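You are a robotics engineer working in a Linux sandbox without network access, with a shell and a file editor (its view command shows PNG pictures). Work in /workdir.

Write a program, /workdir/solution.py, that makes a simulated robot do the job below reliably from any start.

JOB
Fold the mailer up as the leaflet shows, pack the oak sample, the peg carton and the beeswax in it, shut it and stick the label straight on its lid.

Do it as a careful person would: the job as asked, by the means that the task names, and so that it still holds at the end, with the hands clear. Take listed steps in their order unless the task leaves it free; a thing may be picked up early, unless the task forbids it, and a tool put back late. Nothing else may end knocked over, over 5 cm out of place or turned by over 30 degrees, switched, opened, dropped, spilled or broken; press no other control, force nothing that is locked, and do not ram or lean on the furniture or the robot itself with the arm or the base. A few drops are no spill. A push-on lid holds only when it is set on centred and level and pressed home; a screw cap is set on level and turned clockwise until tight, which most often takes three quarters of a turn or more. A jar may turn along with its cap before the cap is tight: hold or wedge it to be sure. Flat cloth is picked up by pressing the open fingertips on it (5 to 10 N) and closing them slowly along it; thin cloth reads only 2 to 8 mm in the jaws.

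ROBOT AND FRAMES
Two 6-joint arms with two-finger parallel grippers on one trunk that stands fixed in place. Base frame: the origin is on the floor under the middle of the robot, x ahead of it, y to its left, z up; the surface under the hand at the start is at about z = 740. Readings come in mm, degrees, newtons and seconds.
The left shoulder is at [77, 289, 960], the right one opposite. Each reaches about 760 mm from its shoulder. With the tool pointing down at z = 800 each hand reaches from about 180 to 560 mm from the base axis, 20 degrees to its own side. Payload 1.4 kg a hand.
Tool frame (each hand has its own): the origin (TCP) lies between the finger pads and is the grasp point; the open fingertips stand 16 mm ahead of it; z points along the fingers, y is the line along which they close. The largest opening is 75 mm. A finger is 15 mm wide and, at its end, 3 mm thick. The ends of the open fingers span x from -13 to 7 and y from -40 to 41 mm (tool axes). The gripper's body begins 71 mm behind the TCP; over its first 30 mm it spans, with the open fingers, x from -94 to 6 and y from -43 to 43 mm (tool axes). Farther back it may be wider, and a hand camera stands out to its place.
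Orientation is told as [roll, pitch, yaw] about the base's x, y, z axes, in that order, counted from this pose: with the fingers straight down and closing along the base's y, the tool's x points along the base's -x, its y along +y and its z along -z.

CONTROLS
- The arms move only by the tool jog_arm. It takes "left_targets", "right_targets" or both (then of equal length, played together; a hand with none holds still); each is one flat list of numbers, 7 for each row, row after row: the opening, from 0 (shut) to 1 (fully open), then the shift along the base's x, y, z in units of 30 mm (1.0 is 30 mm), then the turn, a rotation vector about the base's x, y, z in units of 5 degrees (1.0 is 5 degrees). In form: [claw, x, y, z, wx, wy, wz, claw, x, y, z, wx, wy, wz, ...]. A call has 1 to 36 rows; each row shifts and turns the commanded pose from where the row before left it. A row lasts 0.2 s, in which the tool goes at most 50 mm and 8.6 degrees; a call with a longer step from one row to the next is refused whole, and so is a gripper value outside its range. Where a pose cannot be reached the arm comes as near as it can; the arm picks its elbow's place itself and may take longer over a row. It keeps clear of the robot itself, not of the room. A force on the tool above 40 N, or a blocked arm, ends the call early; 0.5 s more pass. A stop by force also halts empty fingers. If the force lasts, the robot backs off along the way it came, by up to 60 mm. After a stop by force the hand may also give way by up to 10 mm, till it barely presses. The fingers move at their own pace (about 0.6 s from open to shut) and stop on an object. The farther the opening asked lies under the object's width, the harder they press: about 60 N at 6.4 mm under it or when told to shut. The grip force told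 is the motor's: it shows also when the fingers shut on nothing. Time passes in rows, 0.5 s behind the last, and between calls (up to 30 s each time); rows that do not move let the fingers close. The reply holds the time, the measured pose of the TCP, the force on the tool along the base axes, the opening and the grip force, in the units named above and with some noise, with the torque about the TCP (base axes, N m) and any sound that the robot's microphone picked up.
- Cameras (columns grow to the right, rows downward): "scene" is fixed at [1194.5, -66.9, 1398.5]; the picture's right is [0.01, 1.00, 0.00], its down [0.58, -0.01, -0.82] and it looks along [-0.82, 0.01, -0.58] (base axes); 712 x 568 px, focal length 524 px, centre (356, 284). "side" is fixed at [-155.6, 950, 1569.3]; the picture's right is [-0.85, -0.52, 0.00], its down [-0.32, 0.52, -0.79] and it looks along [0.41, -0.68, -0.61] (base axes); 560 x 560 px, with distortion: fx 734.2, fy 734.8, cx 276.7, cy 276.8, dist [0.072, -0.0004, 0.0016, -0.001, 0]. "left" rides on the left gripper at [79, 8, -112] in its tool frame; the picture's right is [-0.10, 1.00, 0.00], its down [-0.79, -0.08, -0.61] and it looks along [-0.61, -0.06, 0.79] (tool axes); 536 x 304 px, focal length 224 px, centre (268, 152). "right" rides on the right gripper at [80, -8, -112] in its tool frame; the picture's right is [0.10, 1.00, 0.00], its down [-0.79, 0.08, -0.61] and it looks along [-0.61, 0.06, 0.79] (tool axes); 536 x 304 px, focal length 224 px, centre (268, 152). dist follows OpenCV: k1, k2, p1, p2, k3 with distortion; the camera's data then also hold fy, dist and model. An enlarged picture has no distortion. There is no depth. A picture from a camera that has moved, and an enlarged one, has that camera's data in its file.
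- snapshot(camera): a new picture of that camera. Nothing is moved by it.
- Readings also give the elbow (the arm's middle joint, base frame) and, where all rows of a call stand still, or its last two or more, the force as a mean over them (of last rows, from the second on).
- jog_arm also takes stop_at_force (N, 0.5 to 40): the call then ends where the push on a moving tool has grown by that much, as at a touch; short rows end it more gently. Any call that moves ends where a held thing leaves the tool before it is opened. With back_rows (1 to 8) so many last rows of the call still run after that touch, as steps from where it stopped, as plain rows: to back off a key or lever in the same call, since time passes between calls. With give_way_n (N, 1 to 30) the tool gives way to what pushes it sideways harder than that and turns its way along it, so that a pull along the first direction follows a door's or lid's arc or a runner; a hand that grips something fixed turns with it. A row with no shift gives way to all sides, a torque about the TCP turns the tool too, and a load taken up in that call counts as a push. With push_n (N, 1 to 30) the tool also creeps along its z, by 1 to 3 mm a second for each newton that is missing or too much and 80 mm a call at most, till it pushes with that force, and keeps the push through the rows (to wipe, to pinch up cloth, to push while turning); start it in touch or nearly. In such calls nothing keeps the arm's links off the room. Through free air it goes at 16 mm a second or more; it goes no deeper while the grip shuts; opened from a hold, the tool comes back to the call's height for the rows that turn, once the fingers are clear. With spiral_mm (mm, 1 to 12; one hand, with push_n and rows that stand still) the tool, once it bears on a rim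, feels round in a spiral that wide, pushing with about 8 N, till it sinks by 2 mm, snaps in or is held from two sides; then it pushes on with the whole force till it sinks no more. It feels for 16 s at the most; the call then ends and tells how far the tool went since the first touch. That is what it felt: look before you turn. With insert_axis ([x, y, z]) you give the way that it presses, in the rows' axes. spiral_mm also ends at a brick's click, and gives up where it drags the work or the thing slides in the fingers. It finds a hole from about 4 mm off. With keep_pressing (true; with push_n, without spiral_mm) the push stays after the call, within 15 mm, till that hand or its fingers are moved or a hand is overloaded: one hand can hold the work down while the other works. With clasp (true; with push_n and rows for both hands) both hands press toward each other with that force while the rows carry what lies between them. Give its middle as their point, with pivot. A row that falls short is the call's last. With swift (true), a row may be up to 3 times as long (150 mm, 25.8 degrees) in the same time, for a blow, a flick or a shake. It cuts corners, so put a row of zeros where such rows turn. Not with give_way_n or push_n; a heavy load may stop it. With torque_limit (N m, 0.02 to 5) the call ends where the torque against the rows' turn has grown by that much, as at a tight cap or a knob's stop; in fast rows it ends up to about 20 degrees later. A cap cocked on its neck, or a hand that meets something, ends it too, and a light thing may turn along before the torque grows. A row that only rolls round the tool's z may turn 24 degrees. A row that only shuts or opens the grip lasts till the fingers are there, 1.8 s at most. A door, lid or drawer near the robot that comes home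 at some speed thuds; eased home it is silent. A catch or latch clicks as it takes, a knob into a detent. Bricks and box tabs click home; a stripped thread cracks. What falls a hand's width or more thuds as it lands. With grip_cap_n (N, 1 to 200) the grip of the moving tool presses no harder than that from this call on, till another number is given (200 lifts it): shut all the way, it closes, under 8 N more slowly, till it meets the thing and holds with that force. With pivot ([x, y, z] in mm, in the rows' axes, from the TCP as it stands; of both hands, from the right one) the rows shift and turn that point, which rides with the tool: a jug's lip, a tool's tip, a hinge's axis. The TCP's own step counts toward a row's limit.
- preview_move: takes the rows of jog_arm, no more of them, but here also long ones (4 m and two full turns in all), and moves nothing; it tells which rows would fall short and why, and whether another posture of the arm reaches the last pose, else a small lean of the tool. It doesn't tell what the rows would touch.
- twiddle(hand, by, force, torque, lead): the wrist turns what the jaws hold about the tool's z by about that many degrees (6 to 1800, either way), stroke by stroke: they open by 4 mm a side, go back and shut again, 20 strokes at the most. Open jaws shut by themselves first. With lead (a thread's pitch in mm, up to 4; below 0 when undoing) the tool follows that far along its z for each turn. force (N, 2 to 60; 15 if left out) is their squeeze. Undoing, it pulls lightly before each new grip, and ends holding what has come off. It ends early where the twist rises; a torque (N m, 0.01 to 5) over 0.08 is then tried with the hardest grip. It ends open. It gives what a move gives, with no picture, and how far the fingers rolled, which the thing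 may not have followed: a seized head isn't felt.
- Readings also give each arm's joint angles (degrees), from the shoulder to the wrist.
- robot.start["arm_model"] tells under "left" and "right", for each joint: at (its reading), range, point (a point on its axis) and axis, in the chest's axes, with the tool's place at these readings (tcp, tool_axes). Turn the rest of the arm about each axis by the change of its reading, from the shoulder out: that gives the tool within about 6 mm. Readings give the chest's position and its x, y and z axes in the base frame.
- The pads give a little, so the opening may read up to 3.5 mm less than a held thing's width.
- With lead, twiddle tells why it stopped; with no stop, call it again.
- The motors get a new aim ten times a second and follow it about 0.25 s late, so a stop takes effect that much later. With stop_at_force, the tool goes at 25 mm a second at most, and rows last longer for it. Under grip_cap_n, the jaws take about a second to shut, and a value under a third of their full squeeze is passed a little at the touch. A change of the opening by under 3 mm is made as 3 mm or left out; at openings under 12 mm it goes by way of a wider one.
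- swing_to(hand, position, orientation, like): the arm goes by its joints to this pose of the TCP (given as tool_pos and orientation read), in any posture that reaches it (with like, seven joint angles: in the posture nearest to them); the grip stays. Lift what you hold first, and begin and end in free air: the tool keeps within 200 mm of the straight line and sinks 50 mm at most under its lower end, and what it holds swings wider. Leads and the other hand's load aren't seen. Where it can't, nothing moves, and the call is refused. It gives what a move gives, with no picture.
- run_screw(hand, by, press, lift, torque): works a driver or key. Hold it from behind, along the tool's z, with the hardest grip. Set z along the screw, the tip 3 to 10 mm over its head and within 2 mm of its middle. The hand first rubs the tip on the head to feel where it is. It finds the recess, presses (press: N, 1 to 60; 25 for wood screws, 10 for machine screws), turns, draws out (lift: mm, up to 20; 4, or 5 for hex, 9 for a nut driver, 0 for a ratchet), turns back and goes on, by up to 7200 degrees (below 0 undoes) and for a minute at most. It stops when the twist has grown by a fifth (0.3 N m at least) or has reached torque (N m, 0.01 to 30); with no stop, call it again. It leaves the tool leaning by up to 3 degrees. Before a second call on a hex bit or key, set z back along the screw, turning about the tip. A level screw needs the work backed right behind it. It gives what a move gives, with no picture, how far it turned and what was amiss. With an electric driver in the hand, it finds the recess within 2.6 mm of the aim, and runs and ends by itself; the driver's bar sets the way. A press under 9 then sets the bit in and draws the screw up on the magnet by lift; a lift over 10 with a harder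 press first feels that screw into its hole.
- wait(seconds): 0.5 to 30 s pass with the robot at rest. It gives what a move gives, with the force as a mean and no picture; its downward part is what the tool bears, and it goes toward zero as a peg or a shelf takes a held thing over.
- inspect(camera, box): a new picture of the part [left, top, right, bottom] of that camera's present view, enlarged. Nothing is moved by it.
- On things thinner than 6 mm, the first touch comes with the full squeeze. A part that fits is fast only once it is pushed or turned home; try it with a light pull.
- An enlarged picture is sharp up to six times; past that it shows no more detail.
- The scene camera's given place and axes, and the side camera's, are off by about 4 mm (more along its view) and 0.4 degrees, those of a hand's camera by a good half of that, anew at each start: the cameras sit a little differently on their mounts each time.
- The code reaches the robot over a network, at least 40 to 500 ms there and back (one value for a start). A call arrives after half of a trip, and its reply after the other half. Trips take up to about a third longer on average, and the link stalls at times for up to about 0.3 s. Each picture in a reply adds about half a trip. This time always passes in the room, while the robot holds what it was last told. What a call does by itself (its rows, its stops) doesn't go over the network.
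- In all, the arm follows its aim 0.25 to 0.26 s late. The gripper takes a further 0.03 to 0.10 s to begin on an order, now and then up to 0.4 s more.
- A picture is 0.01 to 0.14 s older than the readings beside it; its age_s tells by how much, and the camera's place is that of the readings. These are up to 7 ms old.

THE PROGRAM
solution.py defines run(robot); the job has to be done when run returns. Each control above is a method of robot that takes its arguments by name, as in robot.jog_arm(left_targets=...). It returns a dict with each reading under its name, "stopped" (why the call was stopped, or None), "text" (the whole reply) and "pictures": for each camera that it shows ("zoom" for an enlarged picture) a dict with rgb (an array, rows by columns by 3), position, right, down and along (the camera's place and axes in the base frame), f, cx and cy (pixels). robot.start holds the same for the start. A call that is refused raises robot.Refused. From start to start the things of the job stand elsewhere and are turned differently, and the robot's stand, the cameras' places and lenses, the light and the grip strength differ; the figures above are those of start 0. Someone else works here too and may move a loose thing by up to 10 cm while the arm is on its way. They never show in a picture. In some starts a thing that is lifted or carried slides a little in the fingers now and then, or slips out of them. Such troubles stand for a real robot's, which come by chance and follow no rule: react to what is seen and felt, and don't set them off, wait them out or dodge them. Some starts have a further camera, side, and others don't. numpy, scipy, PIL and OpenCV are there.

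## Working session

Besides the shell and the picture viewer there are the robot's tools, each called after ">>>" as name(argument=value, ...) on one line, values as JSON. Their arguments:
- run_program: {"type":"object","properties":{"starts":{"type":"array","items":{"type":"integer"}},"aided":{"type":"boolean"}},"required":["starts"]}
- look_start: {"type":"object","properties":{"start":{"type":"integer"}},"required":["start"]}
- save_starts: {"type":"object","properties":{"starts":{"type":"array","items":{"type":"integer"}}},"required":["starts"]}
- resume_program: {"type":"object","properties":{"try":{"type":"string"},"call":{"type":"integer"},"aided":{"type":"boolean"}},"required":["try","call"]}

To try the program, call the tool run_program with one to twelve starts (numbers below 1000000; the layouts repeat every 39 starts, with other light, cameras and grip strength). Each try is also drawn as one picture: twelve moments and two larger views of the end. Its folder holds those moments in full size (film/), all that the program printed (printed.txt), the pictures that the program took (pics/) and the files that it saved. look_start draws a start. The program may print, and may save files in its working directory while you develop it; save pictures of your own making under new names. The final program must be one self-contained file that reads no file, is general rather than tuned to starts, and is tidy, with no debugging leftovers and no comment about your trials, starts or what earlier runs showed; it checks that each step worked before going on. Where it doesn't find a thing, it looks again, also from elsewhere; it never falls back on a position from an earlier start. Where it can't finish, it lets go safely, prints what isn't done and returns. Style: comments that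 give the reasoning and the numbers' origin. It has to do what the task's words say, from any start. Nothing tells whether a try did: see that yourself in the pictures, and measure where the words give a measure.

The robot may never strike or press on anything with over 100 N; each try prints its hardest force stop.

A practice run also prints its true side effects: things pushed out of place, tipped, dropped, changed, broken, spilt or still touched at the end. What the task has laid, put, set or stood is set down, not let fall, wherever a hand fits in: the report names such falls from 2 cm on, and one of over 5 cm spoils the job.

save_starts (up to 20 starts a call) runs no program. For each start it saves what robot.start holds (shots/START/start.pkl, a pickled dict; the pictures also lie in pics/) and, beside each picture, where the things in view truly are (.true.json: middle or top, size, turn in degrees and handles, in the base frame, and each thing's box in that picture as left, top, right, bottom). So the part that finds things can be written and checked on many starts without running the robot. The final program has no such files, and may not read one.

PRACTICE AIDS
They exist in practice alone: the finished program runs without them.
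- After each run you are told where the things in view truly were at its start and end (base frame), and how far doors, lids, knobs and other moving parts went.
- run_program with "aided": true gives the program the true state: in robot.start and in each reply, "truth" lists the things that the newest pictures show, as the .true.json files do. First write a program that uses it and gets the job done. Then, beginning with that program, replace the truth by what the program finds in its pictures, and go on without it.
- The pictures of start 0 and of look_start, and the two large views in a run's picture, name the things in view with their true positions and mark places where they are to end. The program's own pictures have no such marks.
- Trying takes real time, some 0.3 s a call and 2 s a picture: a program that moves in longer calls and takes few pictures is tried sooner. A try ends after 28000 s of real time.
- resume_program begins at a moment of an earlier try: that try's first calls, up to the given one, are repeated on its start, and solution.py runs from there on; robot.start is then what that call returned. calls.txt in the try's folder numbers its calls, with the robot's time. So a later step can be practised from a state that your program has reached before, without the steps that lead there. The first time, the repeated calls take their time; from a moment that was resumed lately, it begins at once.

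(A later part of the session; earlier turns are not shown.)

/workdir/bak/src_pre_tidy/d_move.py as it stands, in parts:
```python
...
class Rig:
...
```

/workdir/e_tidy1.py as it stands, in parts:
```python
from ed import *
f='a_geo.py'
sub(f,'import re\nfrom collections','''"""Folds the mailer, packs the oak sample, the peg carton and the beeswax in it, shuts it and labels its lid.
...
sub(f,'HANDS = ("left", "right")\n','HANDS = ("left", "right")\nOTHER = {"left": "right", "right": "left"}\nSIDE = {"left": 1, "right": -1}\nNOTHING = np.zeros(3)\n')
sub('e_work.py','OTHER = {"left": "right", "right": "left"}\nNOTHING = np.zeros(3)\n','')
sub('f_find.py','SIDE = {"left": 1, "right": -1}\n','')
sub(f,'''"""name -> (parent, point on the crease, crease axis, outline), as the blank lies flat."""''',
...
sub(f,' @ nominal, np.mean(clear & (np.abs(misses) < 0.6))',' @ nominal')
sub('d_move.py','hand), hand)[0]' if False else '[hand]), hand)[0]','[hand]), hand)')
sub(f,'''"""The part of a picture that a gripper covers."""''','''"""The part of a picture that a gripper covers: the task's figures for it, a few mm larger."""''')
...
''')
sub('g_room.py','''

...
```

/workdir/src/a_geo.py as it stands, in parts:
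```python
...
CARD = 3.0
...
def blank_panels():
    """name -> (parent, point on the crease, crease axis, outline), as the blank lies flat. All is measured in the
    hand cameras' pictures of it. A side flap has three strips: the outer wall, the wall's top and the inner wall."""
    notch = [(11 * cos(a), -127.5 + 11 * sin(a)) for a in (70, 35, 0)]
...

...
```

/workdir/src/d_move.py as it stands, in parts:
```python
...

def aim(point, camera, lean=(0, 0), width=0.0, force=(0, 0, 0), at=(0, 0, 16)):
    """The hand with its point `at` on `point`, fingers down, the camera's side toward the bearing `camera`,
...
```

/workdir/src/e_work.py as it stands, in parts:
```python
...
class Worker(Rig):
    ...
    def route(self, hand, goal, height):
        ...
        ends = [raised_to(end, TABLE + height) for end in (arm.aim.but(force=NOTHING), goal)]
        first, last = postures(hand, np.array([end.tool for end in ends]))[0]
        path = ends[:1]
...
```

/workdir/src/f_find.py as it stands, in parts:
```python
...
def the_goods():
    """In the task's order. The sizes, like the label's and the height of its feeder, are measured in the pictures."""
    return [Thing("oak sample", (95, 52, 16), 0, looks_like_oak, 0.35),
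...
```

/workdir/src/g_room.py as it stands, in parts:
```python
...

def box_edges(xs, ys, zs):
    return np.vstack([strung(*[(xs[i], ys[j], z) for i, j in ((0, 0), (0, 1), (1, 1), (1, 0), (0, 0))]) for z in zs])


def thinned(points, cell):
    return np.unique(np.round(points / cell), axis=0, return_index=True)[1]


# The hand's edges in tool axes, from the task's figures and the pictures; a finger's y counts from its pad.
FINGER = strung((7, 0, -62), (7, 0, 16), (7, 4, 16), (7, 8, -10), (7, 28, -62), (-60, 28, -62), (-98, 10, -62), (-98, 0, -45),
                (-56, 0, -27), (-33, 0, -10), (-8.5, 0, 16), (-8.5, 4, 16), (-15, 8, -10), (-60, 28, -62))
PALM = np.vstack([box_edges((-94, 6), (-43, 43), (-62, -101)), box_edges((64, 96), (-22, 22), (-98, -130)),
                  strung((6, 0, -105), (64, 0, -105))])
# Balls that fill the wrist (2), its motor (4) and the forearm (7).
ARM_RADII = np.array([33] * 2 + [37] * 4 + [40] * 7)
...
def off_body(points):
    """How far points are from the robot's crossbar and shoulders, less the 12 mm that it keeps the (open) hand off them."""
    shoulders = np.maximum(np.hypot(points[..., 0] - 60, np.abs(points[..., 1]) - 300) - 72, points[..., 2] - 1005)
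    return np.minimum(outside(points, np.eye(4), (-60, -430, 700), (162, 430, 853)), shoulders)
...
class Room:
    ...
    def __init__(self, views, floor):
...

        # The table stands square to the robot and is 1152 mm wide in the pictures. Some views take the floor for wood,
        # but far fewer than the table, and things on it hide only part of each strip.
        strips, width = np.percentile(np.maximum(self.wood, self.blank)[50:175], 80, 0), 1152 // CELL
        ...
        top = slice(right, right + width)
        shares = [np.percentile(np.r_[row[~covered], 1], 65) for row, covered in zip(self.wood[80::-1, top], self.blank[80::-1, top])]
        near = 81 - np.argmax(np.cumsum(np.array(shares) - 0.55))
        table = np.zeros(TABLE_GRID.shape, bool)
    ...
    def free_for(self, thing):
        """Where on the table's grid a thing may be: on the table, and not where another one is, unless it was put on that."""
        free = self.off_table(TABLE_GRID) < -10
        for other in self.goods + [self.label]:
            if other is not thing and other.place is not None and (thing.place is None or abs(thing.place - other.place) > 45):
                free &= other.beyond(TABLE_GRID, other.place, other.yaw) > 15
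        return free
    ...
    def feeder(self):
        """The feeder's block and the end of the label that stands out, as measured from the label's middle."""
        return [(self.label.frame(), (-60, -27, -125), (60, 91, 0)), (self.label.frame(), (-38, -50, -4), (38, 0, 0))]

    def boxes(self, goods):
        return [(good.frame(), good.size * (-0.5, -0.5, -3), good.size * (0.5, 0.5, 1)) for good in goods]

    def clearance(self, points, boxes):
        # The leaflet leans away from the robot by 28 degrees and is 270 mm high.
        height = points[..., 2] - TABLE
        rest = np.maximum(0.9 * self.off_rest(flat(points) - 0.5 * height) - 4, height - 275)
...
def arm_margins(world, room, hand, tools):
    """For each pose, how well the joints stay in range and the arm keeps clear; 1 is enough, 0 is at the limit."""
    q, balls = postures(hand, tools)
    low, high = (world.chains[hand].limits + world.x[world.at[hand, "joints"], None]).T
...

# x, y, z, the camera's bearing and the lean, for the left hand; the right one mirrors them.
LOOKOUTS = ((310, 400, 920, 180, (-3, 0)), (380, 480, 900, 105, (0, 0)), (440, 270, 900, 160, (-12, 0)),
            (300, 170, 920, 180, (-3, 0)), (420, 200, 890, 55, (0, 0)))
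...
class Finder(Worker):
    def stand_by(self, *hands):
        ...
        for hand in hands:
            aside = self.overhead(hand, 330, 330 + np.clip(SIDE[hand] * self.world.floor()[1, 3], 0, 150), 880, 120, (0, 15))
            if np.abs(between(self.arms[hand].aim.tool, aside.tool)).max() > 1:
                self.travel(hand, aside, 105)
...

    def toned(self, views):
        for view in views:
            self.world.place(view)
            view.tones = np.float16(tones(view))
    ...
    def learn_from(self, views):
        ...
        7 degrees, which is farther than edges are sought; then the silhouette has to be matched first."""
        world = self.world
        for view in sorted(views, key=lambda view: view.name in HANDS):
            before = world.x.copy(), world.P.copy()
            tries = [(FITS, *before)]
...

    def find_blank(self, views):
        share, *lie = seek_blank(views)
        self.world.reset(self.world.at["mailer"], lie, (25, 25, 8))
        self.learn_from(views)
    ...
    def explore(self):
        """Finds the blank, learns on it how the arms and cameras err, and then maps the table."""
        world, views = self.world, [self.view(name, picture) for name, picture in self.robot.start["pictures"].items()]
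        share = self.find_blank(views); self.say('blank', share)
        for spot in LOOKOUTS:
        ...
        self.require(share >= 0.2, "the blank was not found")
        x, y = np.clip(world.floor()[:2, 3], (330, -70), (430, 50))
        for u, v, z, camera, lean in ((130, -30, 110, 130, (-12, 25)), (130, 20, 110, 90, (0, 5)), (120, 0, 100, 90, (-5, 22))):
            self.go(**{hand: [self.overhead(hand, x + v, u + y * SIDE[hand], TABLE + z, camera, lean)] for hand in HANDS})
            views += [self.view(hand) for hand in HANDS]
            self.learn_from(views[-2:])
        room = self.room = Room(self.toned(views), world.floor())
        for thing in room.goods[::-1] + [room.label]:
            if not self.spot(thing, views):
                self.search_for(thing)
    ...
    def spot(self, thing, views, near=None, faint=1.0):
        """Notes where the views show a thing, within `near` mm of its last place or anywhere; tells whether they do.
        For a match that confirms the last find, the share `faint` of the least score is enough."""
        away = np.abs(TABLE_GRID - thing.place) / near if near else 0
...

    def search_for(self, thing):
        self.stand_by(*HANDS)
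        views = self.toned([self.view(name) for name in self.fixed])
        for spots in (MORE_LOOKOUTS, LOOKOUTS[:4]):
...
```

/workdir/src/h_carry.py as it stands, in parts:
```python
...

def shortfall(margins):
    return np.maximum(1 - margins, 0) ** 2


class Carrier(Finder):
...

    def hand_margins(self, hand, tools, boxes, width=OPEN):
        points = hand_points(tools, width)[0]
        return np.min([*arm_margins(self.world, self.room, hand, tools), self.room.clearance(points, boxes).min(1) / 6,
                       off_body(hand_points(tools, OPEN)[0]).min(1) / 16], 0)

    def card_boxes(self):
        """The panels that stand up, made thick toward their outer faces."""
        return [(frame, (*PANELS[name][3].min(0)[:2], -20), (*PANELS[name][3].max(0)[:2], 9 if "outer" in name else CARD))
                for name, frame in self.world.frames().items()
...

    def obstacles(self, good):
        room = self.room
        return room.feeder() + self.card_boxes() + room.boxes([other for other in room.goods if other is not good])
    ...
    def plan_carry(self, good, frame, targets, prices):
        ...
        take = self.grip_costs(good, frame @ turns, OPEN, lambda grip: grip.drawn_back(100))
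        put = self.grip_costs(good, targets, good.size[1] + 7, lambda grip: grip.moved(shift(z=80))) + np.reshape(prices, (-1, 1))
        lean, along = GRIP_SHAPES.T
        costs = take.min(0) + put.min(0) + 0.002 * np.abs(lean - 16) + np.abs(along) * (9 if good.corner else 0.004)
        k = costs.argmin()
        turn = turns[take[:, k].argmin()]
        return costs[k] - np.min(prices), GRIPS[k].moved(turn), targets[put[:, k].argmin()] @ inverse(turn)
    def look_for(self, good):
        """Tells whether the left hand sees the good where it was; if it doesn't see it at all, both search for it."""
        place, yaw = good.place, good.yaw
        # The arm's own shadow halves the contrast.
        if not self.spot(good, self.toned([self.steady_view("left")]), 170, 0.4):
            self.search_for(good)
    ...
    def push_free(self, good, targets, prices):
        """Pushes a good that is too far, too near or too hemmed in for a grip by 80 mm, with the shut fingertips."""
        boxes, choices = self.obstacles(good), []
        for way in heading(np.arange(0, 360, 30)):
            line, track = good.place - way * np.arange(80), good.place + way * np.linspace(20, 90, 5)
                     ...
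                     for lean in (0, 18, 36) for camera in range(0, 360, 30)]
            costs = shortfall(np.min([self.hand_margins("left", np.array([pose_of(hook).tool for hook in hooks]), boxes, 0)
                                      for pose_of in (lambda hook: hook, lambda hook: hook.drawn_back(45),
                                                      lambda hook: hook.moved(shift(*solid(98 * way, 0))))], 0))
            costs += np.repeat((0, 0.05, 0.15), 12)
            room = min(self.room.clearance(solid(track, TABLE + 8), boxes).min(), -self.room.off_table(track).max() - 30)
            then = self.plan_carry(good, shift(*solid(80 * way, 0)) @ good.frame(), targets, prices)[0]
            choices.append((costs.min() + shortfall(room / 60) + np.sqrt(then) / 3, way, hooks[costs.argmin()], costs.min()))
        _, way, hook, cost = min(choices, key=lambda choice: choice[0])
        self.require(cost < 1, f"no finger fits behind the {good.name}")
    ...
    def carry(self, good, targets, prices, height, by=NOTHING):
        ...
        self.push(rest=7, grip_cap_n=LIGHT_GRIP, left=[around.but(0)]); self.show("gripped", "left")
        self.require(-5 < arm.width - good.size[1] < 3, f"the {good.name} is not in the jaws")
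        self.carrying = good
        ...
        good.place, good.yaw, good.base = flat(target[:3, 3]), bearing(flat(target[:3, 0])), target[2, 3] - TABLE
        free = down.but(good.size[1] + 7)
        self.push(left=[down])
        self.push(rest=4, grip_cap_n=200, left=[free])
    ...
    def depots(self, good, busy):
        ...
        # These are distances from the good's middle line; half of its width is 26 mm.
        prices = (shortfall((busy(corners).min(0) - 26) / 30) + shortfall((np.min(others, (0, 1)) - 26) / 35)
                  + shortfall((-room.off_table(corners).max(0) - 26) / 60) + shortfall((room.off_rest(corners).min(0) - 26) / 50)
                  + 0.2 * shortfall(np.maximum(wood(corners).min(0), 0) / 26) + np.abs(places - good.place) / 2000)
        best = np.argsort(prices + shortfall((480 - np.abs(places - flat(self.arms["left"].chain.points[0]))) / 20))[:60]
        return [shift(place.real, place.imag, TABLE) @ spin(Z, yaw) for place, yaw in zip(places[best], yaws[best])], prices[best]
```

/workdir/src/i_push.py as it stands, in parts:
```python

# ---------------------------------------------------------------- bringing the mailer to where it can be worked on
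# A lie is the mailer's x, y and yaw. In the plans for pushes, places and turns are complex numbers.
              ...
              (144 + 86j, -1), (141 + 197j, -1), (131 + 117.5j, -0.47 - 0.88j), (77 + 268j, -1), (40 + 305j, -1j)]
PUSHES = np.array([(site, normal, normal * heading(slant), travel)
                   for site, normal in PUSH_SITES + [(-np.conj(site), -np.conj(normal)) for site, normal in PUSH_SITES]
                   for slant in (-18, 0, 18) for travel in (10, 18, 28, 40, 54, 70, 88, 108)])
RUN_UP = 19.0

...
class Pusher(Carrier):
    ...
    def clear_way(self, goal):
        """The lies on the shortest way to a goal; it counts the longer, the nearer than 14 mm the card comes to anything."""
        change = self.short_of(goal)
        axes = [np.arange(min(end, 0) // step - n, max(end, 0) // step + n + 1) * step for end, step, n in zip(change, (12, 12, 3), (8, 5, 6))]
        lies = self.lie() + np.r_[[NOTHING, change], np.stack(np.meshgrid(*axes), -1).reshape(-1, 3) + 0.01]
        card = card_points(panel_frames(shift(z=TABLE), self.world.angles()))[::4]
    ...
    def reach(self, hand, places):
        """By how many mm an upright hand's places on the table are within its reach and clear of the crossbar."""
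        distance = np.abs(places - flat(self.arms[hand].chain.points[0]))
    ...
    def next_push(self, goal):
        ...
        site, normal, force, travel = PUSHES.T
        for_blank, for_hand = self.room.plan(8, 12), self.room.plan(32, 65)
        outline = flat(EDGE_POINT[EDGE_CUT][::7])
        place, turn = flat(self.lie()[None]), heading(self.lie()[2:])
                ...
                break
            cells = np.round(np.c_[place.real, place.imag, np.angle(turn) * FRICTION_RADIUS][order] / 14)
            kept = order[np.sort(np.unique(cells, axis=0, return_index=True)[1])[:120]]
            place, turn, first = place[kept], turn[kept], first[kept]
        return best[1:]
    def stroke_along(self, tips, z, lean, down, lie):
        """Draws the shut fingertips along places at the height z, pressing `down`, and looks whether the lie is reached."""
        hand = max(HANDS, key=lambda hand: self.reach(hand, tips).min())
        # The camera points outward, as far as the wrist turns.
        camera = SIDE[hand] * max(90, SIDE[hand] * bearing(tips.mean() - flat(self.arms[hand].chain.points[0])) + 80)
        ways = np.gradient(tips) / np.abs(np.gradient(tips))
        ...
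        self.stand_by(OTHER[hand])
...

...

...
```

```bash
cd /workdir; cat > e_tidy2.py <<'EOF'
from ed import *
sub('f_find.py',"The sizes, like the label's and the height of its feeder, are measured in the pictures.","The sizes, like the label's and its feeder's height, are the articles' nominal ones.")
sub('a_geo.py','''All is measured in the
    hand cameras' pictures of it. A side''','''The outlines are traced in
    pictures of it. A side''')
f='g_room.py'
sub(f,'''def box_edges(xs, ys, zs):
    return np.vstack([strung(*[(xs[i], ys[j], z) for i, j in ((0, 0), (0, 1), (1, 1), (1, 0), (0, 0))]) for z in zs])
''','''def box_edges(xs, ys, zs):
    return np.vstack([strung(*[(xs[i], ys[j], z) for i, j in ((0, 0), (0, 1), (1, 1), (1, 0), (0, 0))]) for z in zs])
''')
sub(f,'''def thinned(points, cell):
''','''def thinned(points, cell):
    """The index of the first point in each cell."""
''')
cut(f,'FINGER = strung','PALM =','''FINGER = strung((7, 0, -62), (7, 0, 16), (7, 4, 16), (7, 8, -10), (7, 28, -62), (-60, 28, -62), (-98, 10, -62),
                (-98, 0, -45), (-56, 0, -27), (-33, 0, -10), (-8.5, 0, 16), (-8.5, 4, 16), (-15, 8, -10), (-60, 28, -62))
''')
sub(f,'''# Balls that fill the wrist (2), its motor (4) and the forearm (7).''','''# Balls that fill the wrist (2), its motor (4) and the forearm (7), as thick as the pictures show them.''')
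sub(f,'''    """How far points are from the robot's crossbar and shoulders, less the 12 mm that it keeps the (open) hand off them."""
''','''    """How far points are from the robot's crossbar and shoulders, as the pictures show these, less the 12 mm that
    the robot keeps the (open) hand off them."""
''')
sub(f,'''        shares = [np.percentile(np.r_[row[~covered], 1], 65) for row, covered in zip(self.wood[80::-1, top], self.blank[80::-1, top])]
''','''        # Its near edge is where, coming from x = 420, the rows stop being mostly wood.
        shares = [np.percentile(np.r_[row[~covered], 1], 65)
                  for row, covered in zip(self.wood[80::-1, top], self.blank[80::-1, top])]
''')
sub(f,'''        # The table stands square to the robot and is 1152 mm wide in the pictures. Some views take the floor for wood,
        # but far fewer than the table, and things on it hide only part of each strip.''','''        # The table stands square to the robot and is 1152 mm wide in the pictures. Some views take the floor for wood,
        # but far fewer than the table, and things on it hide only part of each strip.''')
sub(f,'''        """Where on the table's grid a thing may be: on the table, and not where another one is, unless it was put on that."""
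        free = self.off_table(TABLE_GRID) < -10
        for other in self.goods + [self.label]:
            if other is not thing and other.place is not None and (thing.place is None or abs(thing.place - other.place) > 45):
''','''        """Where a thing may be: on the table, and not where another one is, unless it was put on that."""
        free = self.off_table(TABLE_GRID) < -10
        for other in self.goods + [self.label]:
            if other is thing or other.place is None:
                continue
            if thing.place is None or abs(thing.place - other.place) > 45:
''')
sub(f,'''        return [(self.label.frame(), (-60, -27, -125), (60, 91, 0)), (self.label.frame(), (-38, -50, -4), (38, 0, 0))]
''','''        return [(self.label.frame(), (-60, -27, -125), (60, 91, 0)), (self.label.frame(), (-38, -50, -4), (38, 0, 0))]
''')
sub(f,'''    def boxes(self, goods):
''','''    def boxes(self, goods):
        """Boxes are a frame and two corners in it. These reach into the table, so that nothing passes under them."""
''')
sub(f,'''        # The leaflet leans away from the robot by 28 degrees and is 270 mm high.
''','''        """How far points are from the boxes and from the rest. That is the leaflet, which in the pictures leans away
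        from the robot by 28 degrees and is 270 mm high."""
''')
sub(f,'''how well the joints stay in range and the arm keeps clear; 1 is enough, 0 is at the limit."""''',
'''how well the joints stay in range and the arm keeps clear; 1 is enough, 0 is at the limit.
    Here and in all other margins, the divisor is about how far the plan may be off."""''')
sub(f,'''# x, y, z, the camera's bearing and the lean, for the left hand; the right one mirrors them.
''','''# x, y, z, the camera's bearing and the lean, for the left hand; the right one mirrors them. Together they show all of
# the table that is in reach, from postures unlike enough to tell the joints' errors apart.
''')
sub(f,'''            aside = self.overhead(hand, 330, 330 + np.clip(SIDE[hand] * self.world.floor()[1, 3], 0, 150), 880, 120, (0, 15))
''','''            out = 330 + np.clip(SIDE[hand] * self.world.floor()[1, 3], 0, 150)
            aside = self.overhead(hand, 330, out, 880, 120, (0, 15))
''')
sub(f,'''    def toned(self, views):
''','''    def toned(self, views):
        """Makes views ready for seeking things, with their cameras where they are now known to have been."""
''')
sub(f,'''    def find_blank(self, views):
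''','''    def find_blank(self, views):
        """Returns how well the blank's outline matches; under 0.2 it is only a part or something else."""
''')
sub(f,'''        world, views = self.world, [self.view(name, picture) for name, picture in self.robot.start["pictures"].items()]
''','''        world = self.world
        views = [self.view(name, picture) for name, picture in self.robot.start["pictures"].items()]
''')
sub(f,'''        x, y = np.clip(world.floor()[:2, 3], (330, -70), (430, 50))
        for u, v, z, camera, lean in ((130, -30, 110, 130, (-12, 25)), (130, 20, 110, 90, (0, 5)), (120, 0, 100, 90, (-5, 22))):
            self.go(**{hand: [self.overhead(hand, x + v, u + y * SIDE[hand], TABLE + z, camera, lean)] for hand in HANDS})
            views += [self.view(hand) for hand in HANDS]
''','''        # Close looks, in postures like those of the work, teach the errors best where they matter.
        x, y = np.clip(world.floor()[:2, 3], (330, -70), (430, 50))
        for u, v, z, *turn in ((130, -30, 110, 130, (-12, 25)), (130, 20, 110, 90, (0, 5)), (120, 0, 100, 90, (-5, 22))):
            self.go(**{hand: [self.overhead(hand, x + v, u + y * SIDE[hand], TABLE + z, *turn)] for hand in HANDS})
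            views += [self.view(hand) for hand in HANDS]
''')
sub(f,'''        room = self.room = Room(self.toned(views), world.floor())
''','''        room = self.room = Room(self.toned(views), world.floor())
        # The oak differs least from the table, so it is sought when the other goods have been ruled out.
''')
sub(f,'''        """Notes where the views show a thing, within `near` mm of its last place or anywhere; tells whether they do.
''','''        """Notes where the views show a thing, within `near` mm of its last place or anywhere; tells whether they do.
''')
sub(f,'''    def search_for(self, thing):
''','''    def search_for(self, thing):
        """Looks for a thing all over the table: from new places first, then from the first ones again."""
''')

f='h_carry.py'
sub(f,'''def shortfall(margins):
''','''def shortfall(margins):
    """The cost of a margin under 1. All plans are chosen by sums of these, with small terms to break ties."""
''')
sub(f,'''    def hand_margins(self, hand, tools, boxes, width=OPEN):
''','''    def hand_margins(self, hand, tools, boxes, width=OPEN):
        """For each pose, the least of the arm's margins and the hand's."""
''')
sub(f,'''        return np.min([*arm_margins(self.world, self.room, hand, tools), self.room.clearance(points, boxes).min(1) / 6,
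''','''        return np.min([*arm_margins(self.world, self.room, hand, tools), self.room.clearance(points, boxes).min(1) / 6,
''')
cut(f,'''        return [(frame, (*PANELS[name][3].min''','''
    def obstacles''','''        boxes = []
        for name, frame in self.world.frames().items():
            if name.split()[-1] not in ("floor", "top", "inner") and frame[2, 2] < 0.9:
                low, high = PANELS[name][3].min(0), PANELS[name][3].max(0)
                boxes.append((frame, (*low[:2], -20), (*high[:2], 9 if "outer" in name else CARD)))
        return boxes
''')
sub(f,'''        put = self.grip_costs(good, targets, good.size[1] + 7, lambda grip: grip.moved(shift(z=80))) + np.reshape(prices, (-1, 1))
        lean, along = GRIP_SHAPES.T
''','''        put = self.grip_costs(good, targets, good.size[1] + 7, lambda grip: grip.moved(shift(z=80)))
        put += np.reshape(prices, (-1, 1))
        # A round good has to be gripped at its middle.
        lean, along = GRIP_SHAPES.T
''')
sub(f,'''        """Tells whether the left hand sees the good where it was; if it doesn't see it at all, both search for it."""
        place, yaw = good.place, good.yaw
        # The arm's own shadow halves the contrast.
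''','''        """Tells whether the left hand sees the good where it was; if it doesn't see it at all, both search for it."""
        place, yaw = good.place, good.yaw
        # Someone may have moved it by 100 mm, and the arm's own shadow halves the contrast.
''')
sub(f,'''        """Pushes a good that is too far, too near or too hemmed in for a grip by 80 mm, with the shut fingertips."""
''','''        """Pushes a good that is too far, too near or too hemmed in for a grip by 80 mm, with the shut fingertips.
        They come down 18 mm behind it; the way is chosen by the room for the hand, for the good, and for the grip."""
''')
sub(f,'''            costs = shortfall(np.min([self.hand_margins("left", np.array([pose_of(hook).tool for hook in hooks]), boxes, 0)
                                      for pose_of in (lambda hook: hook, lambda hook: hook.drawn_back(45),
                                                      lambda hook: hook.moved(shift(*solid(98 * way, 0))))], 0))
''','''            stages = hooks, [hook.drawn_back(45) for hook in hooks], [hook.moved(shift(*solid(98 * way, 0))) for hook in hooks]
            costs = shortfall(np.min([self.hand_margins("left", poses_of(stage), boxes, 0) for stage in stages], 0))
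''')
sub('d_move.py','''def aim(point, camera,''','''def poses_of(aims):
    return np.array([one.tool for one in aims])


def widths_of(aims):
    return np.array([one.width for one in aims])


def aim(point, camera,''')
sub('e_work.py','np.array([end.tool for end in ends])','poses_of(ends)')
sub(f,'''            stages = hooks, [hook.drawn_back(45) for hook in hooks], [hook.moved(shift(*solid(98 * way, 0))) for hook in hooks]
''','''            stages = zip(*[(hook, hook.drawn_back(45), hook.moved(shift(*solid(98 * way, 0)))) for hook in hooks])
''')
sub(f,'''            room = min(self.room.clearance(solid(track, TABLE + 8), boxes).min(), -self.room.off_table(track).max() - 30)
''','''            room = np.minimum(self.room.clearance(solid(track, TABLE + 8), boxes), -self.room.off_table(track) - 30).min()
''')
sub(f,'''            choices.append((costs.min() + shortfall(room / 60) + np.sqrt(then) / 3, way, hooks[costs.argmin()], costs.min()))
''','''            total = costs.min() + shortfall(room / 60) + np.sqrt(then) / 3
            choices.append((total, way, hooks[costs.argmin()], costs.min()))
''')
sub(f,'''        self.require(-5 < arm.width - good.size[1] < 3''','''        # By the task, the pads may let the jaws read 3.5 mm under a thing's width.
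        self.require(-5 < arm.width - good.size[1] < 3''')
sub(f,'''        free = down.but(good.size[1] + 7)
''','''        # Opened any wider, the fingers would meet the box's walls.
        free = down.but(good.size[1] + 7)
''')
sub(f,'''        prices = (shortfall((busy(corners).min(0) - 26) / 30) + shortfall((np.min(others, (0, 1)) - 26) / 35)
                  + shortfall((-room.off_table(corners).max(0) - 26) / 60) + shortfall((room.off_rest(corners).min(0) - 26) / 50)
                  + 0.2 * shortfall(np.maximum(wood(corners).min(0), 0) / 26) + np.abs(places - good.place) / 2000)
        best = np.argsort(prices + shortfall((480 - np.abs(places - flat(self.arms["left"].chain.points[0]))) / 20))[:60]
        return [shift(place.real, place.imag, TABLE) @ spin(Z, yaw) for place, yaw in zip(places[best], yaws[best])], prices[best]
''','''        prices = (shortfall((busy(corners).min(0) - 26) / 30) + shortfall((np.min(others, (0, 1)) - 26) / 35)
                  + shortfall((-room.off_table(corners).max(0) - 26) / 60)
                  + shortfall((room.off_rest(corners).min(0) - 26) / 50)
                  + 0.2 * shortfall(np.maximum(wood(corners).min(0), 0) / 26) + np.abs(places - good.place) / 2000)
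        # An upright hand reaches the table up to about 480 mm from its shoulder.
        reach = 480 - np.abs(places - flat(self.arms["left"].chain.points[0]))
        best = np.argsort(prices + shortfall(reach / 20))[:60]
        return [shift(*solid(places[k], TABLE)) @ spin(Z, yaws[k]) for k in best], prices[best]
''')

f='i_push.py'
sub(f,'''# ---------------------------------------------------------------- bringing the mailer to where it can be worked on''','''# ---------------------------------------------------------------- bringing the mailer within reach''')
sub(f,'''PUSHES = np.array([(site, normal, normal * heading(slant), travel)
                   for site, normal in PUSH_SITES + [(-np.conj(site), -np.conj(normal)) for site, normal in PUSH_SITES]
''','''PUSH_SITES += [(-np.conj(site), -np.conj(normal)) for site, normal in PUSH_SITES]
# The fingertip's friction on the edge allows a slant of 18 degrees.
PUSHES = np.array([(site, normal, normal * heading(slant), travel) for site, normal in PUSH_SITES
''')
sub(f,'RUN_UP = 19.0','''# The fingertips' middle comes down this far from an edge: 7 mm for their size, 12 for what both may be off.
RUN_UP = 19.0''')
sub(f,'''        """The lies on the shortest way to a goal; it counts the longer, the nearer than 14 mm the card comes to anything."""
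        change = self.short_of(goal)
        axes = [np.arange(min(end, 0) // step - n, max(end, 0) // step + n + 1) * step for end, step, n in zip(change, (12, 12, 3), (8, 5, 6))]
''','''        """The lies on the shortest way to a goal, through a lattice of 12 mm and 3 degrees. A way counts the longer,
        the nearer than 14 mm the card comes to anything."""
        change = self.short_of(goal)
        axes = [np.arange(min(end, 0) // step - n, max(end, 0) // step + n + 1) * step
                for end, step, n in zip(change, (12, 12, 3), (8, 5, 6))]
''')
sub(f,'''        """By how many mm an upright hand's places on the table are within its reach and clear of the crossbar."""''',
'''        """By how many mm an upright hand's places on the table are within its reach (215 to 505 mm from the shoulder,
        by the arm's model), clear of the crossbar, and out of the other arm's way."""''')
sub(f,'''        for_blank, for_hand = self.room.plan(8, 12), self.room.plan(32, 65)
''','''        # The hand is wider higher up, so it keeps farther from tall things.
        for_blank, for_hand = self.room.plan(8, 12), self.room.plan(32, 65)
''')
sub(f,'''            cells = np.round(np.c_[place.real, place.imag, np.angle(turn) * FRICTION_RADIUS][order] / 14)
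            kept = order[np.sort(np.unique(cells, axis=0, return_index=True)[1])[:120]]
''','''            kept = order[np.sort(thinned(np.c_[place.real, place.imag, np.angle(turn) * FRICTION_RADIUS][order], 14))[:120]]
''')
sub(f,'''            kept = order[np.sort(thinned(np.c_[place.real, place.imag, np.angle(turn) * FRICTION_RADIUS][order], 14))[:120]]
''','''            ends = np.c_[place.real, place.imag, np.angle(turn) * FRICTION_RADIUS]
            kept = order[np.sort(thinned(ends[order], 14))[:120]]
''')
sub(f,'''        """Draws the shut fingertips along places at the height z, pressing `down`, and looks whether the lie is reached."""''',
'''        """Draws the shut fingertips along places at the height z, pressing `down`, and looks how near to the expected
        lie the blank has got. Sliding it takes about 2.5 N."""''')
sub(f,'''        camera = SIDE[hand] * max(90, SIDE[hand] * bearing(tips.mean() - flat(self.arms[hand].chain.points[0])) + 80)
''','''        camera = SIDE[hand] * max(90, SIDE[hand] * bearing(tips.mean() - flat(self.arms[hand].chain.points[0])) + 80)
''')
sub(f,'''        path = [touch(solid(tip, z), -Z, camera, solid(lean, 0), 0, solid(2.5 * way, -down)) for tip, way in zip(tips, ways)]
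''','''        path = [touch(solid(tip, z), -Z, camera, solid(lean, 0), 0, solid(2.5 * way, -down))
                for tip, way in zip(tips, ways)]
''')
sub(f,'''    def push_blank(self, goal):
''','''    def push_blank(self, goal):
        """Flat card offers no grip, so it is pushed by its cut edges, one push for each look."""
''')
sub(f,'''        self.stroke_along(place + turn * np.r_[site - RUN_UP * normal, step + spun * (site - 7 * normal)], TABLE, 4 * turn * normal, 2,
                          solid(place + turn * step[-1], bearing(turn * spun[-1])))
''','''        self.stroke_along(place + turn * np.r_[site - RUN_UP * normal, step + spun * (site - 7 * normal)], TABLE,
                          4 * turn * normal, 2, solid(place + turn * step[-1], bearing(turn * spun[-1])))
''')
sub(f,'''        tips = max((spot - np.linspace(0, 90, 4) for spot in spots), key=lambda tips: max(self.reach(hand, tips).min() for hand in HANDS))
''','''        tips = max((spot - np.linspace(0, 90, 4) for spot in spots),
                   key=lambda tips: max(self.reach(hand, tips).min() for hand in HANDS))
''')
EOF
python3 e_tidy2.py && echo ok
```

```text
ok
```

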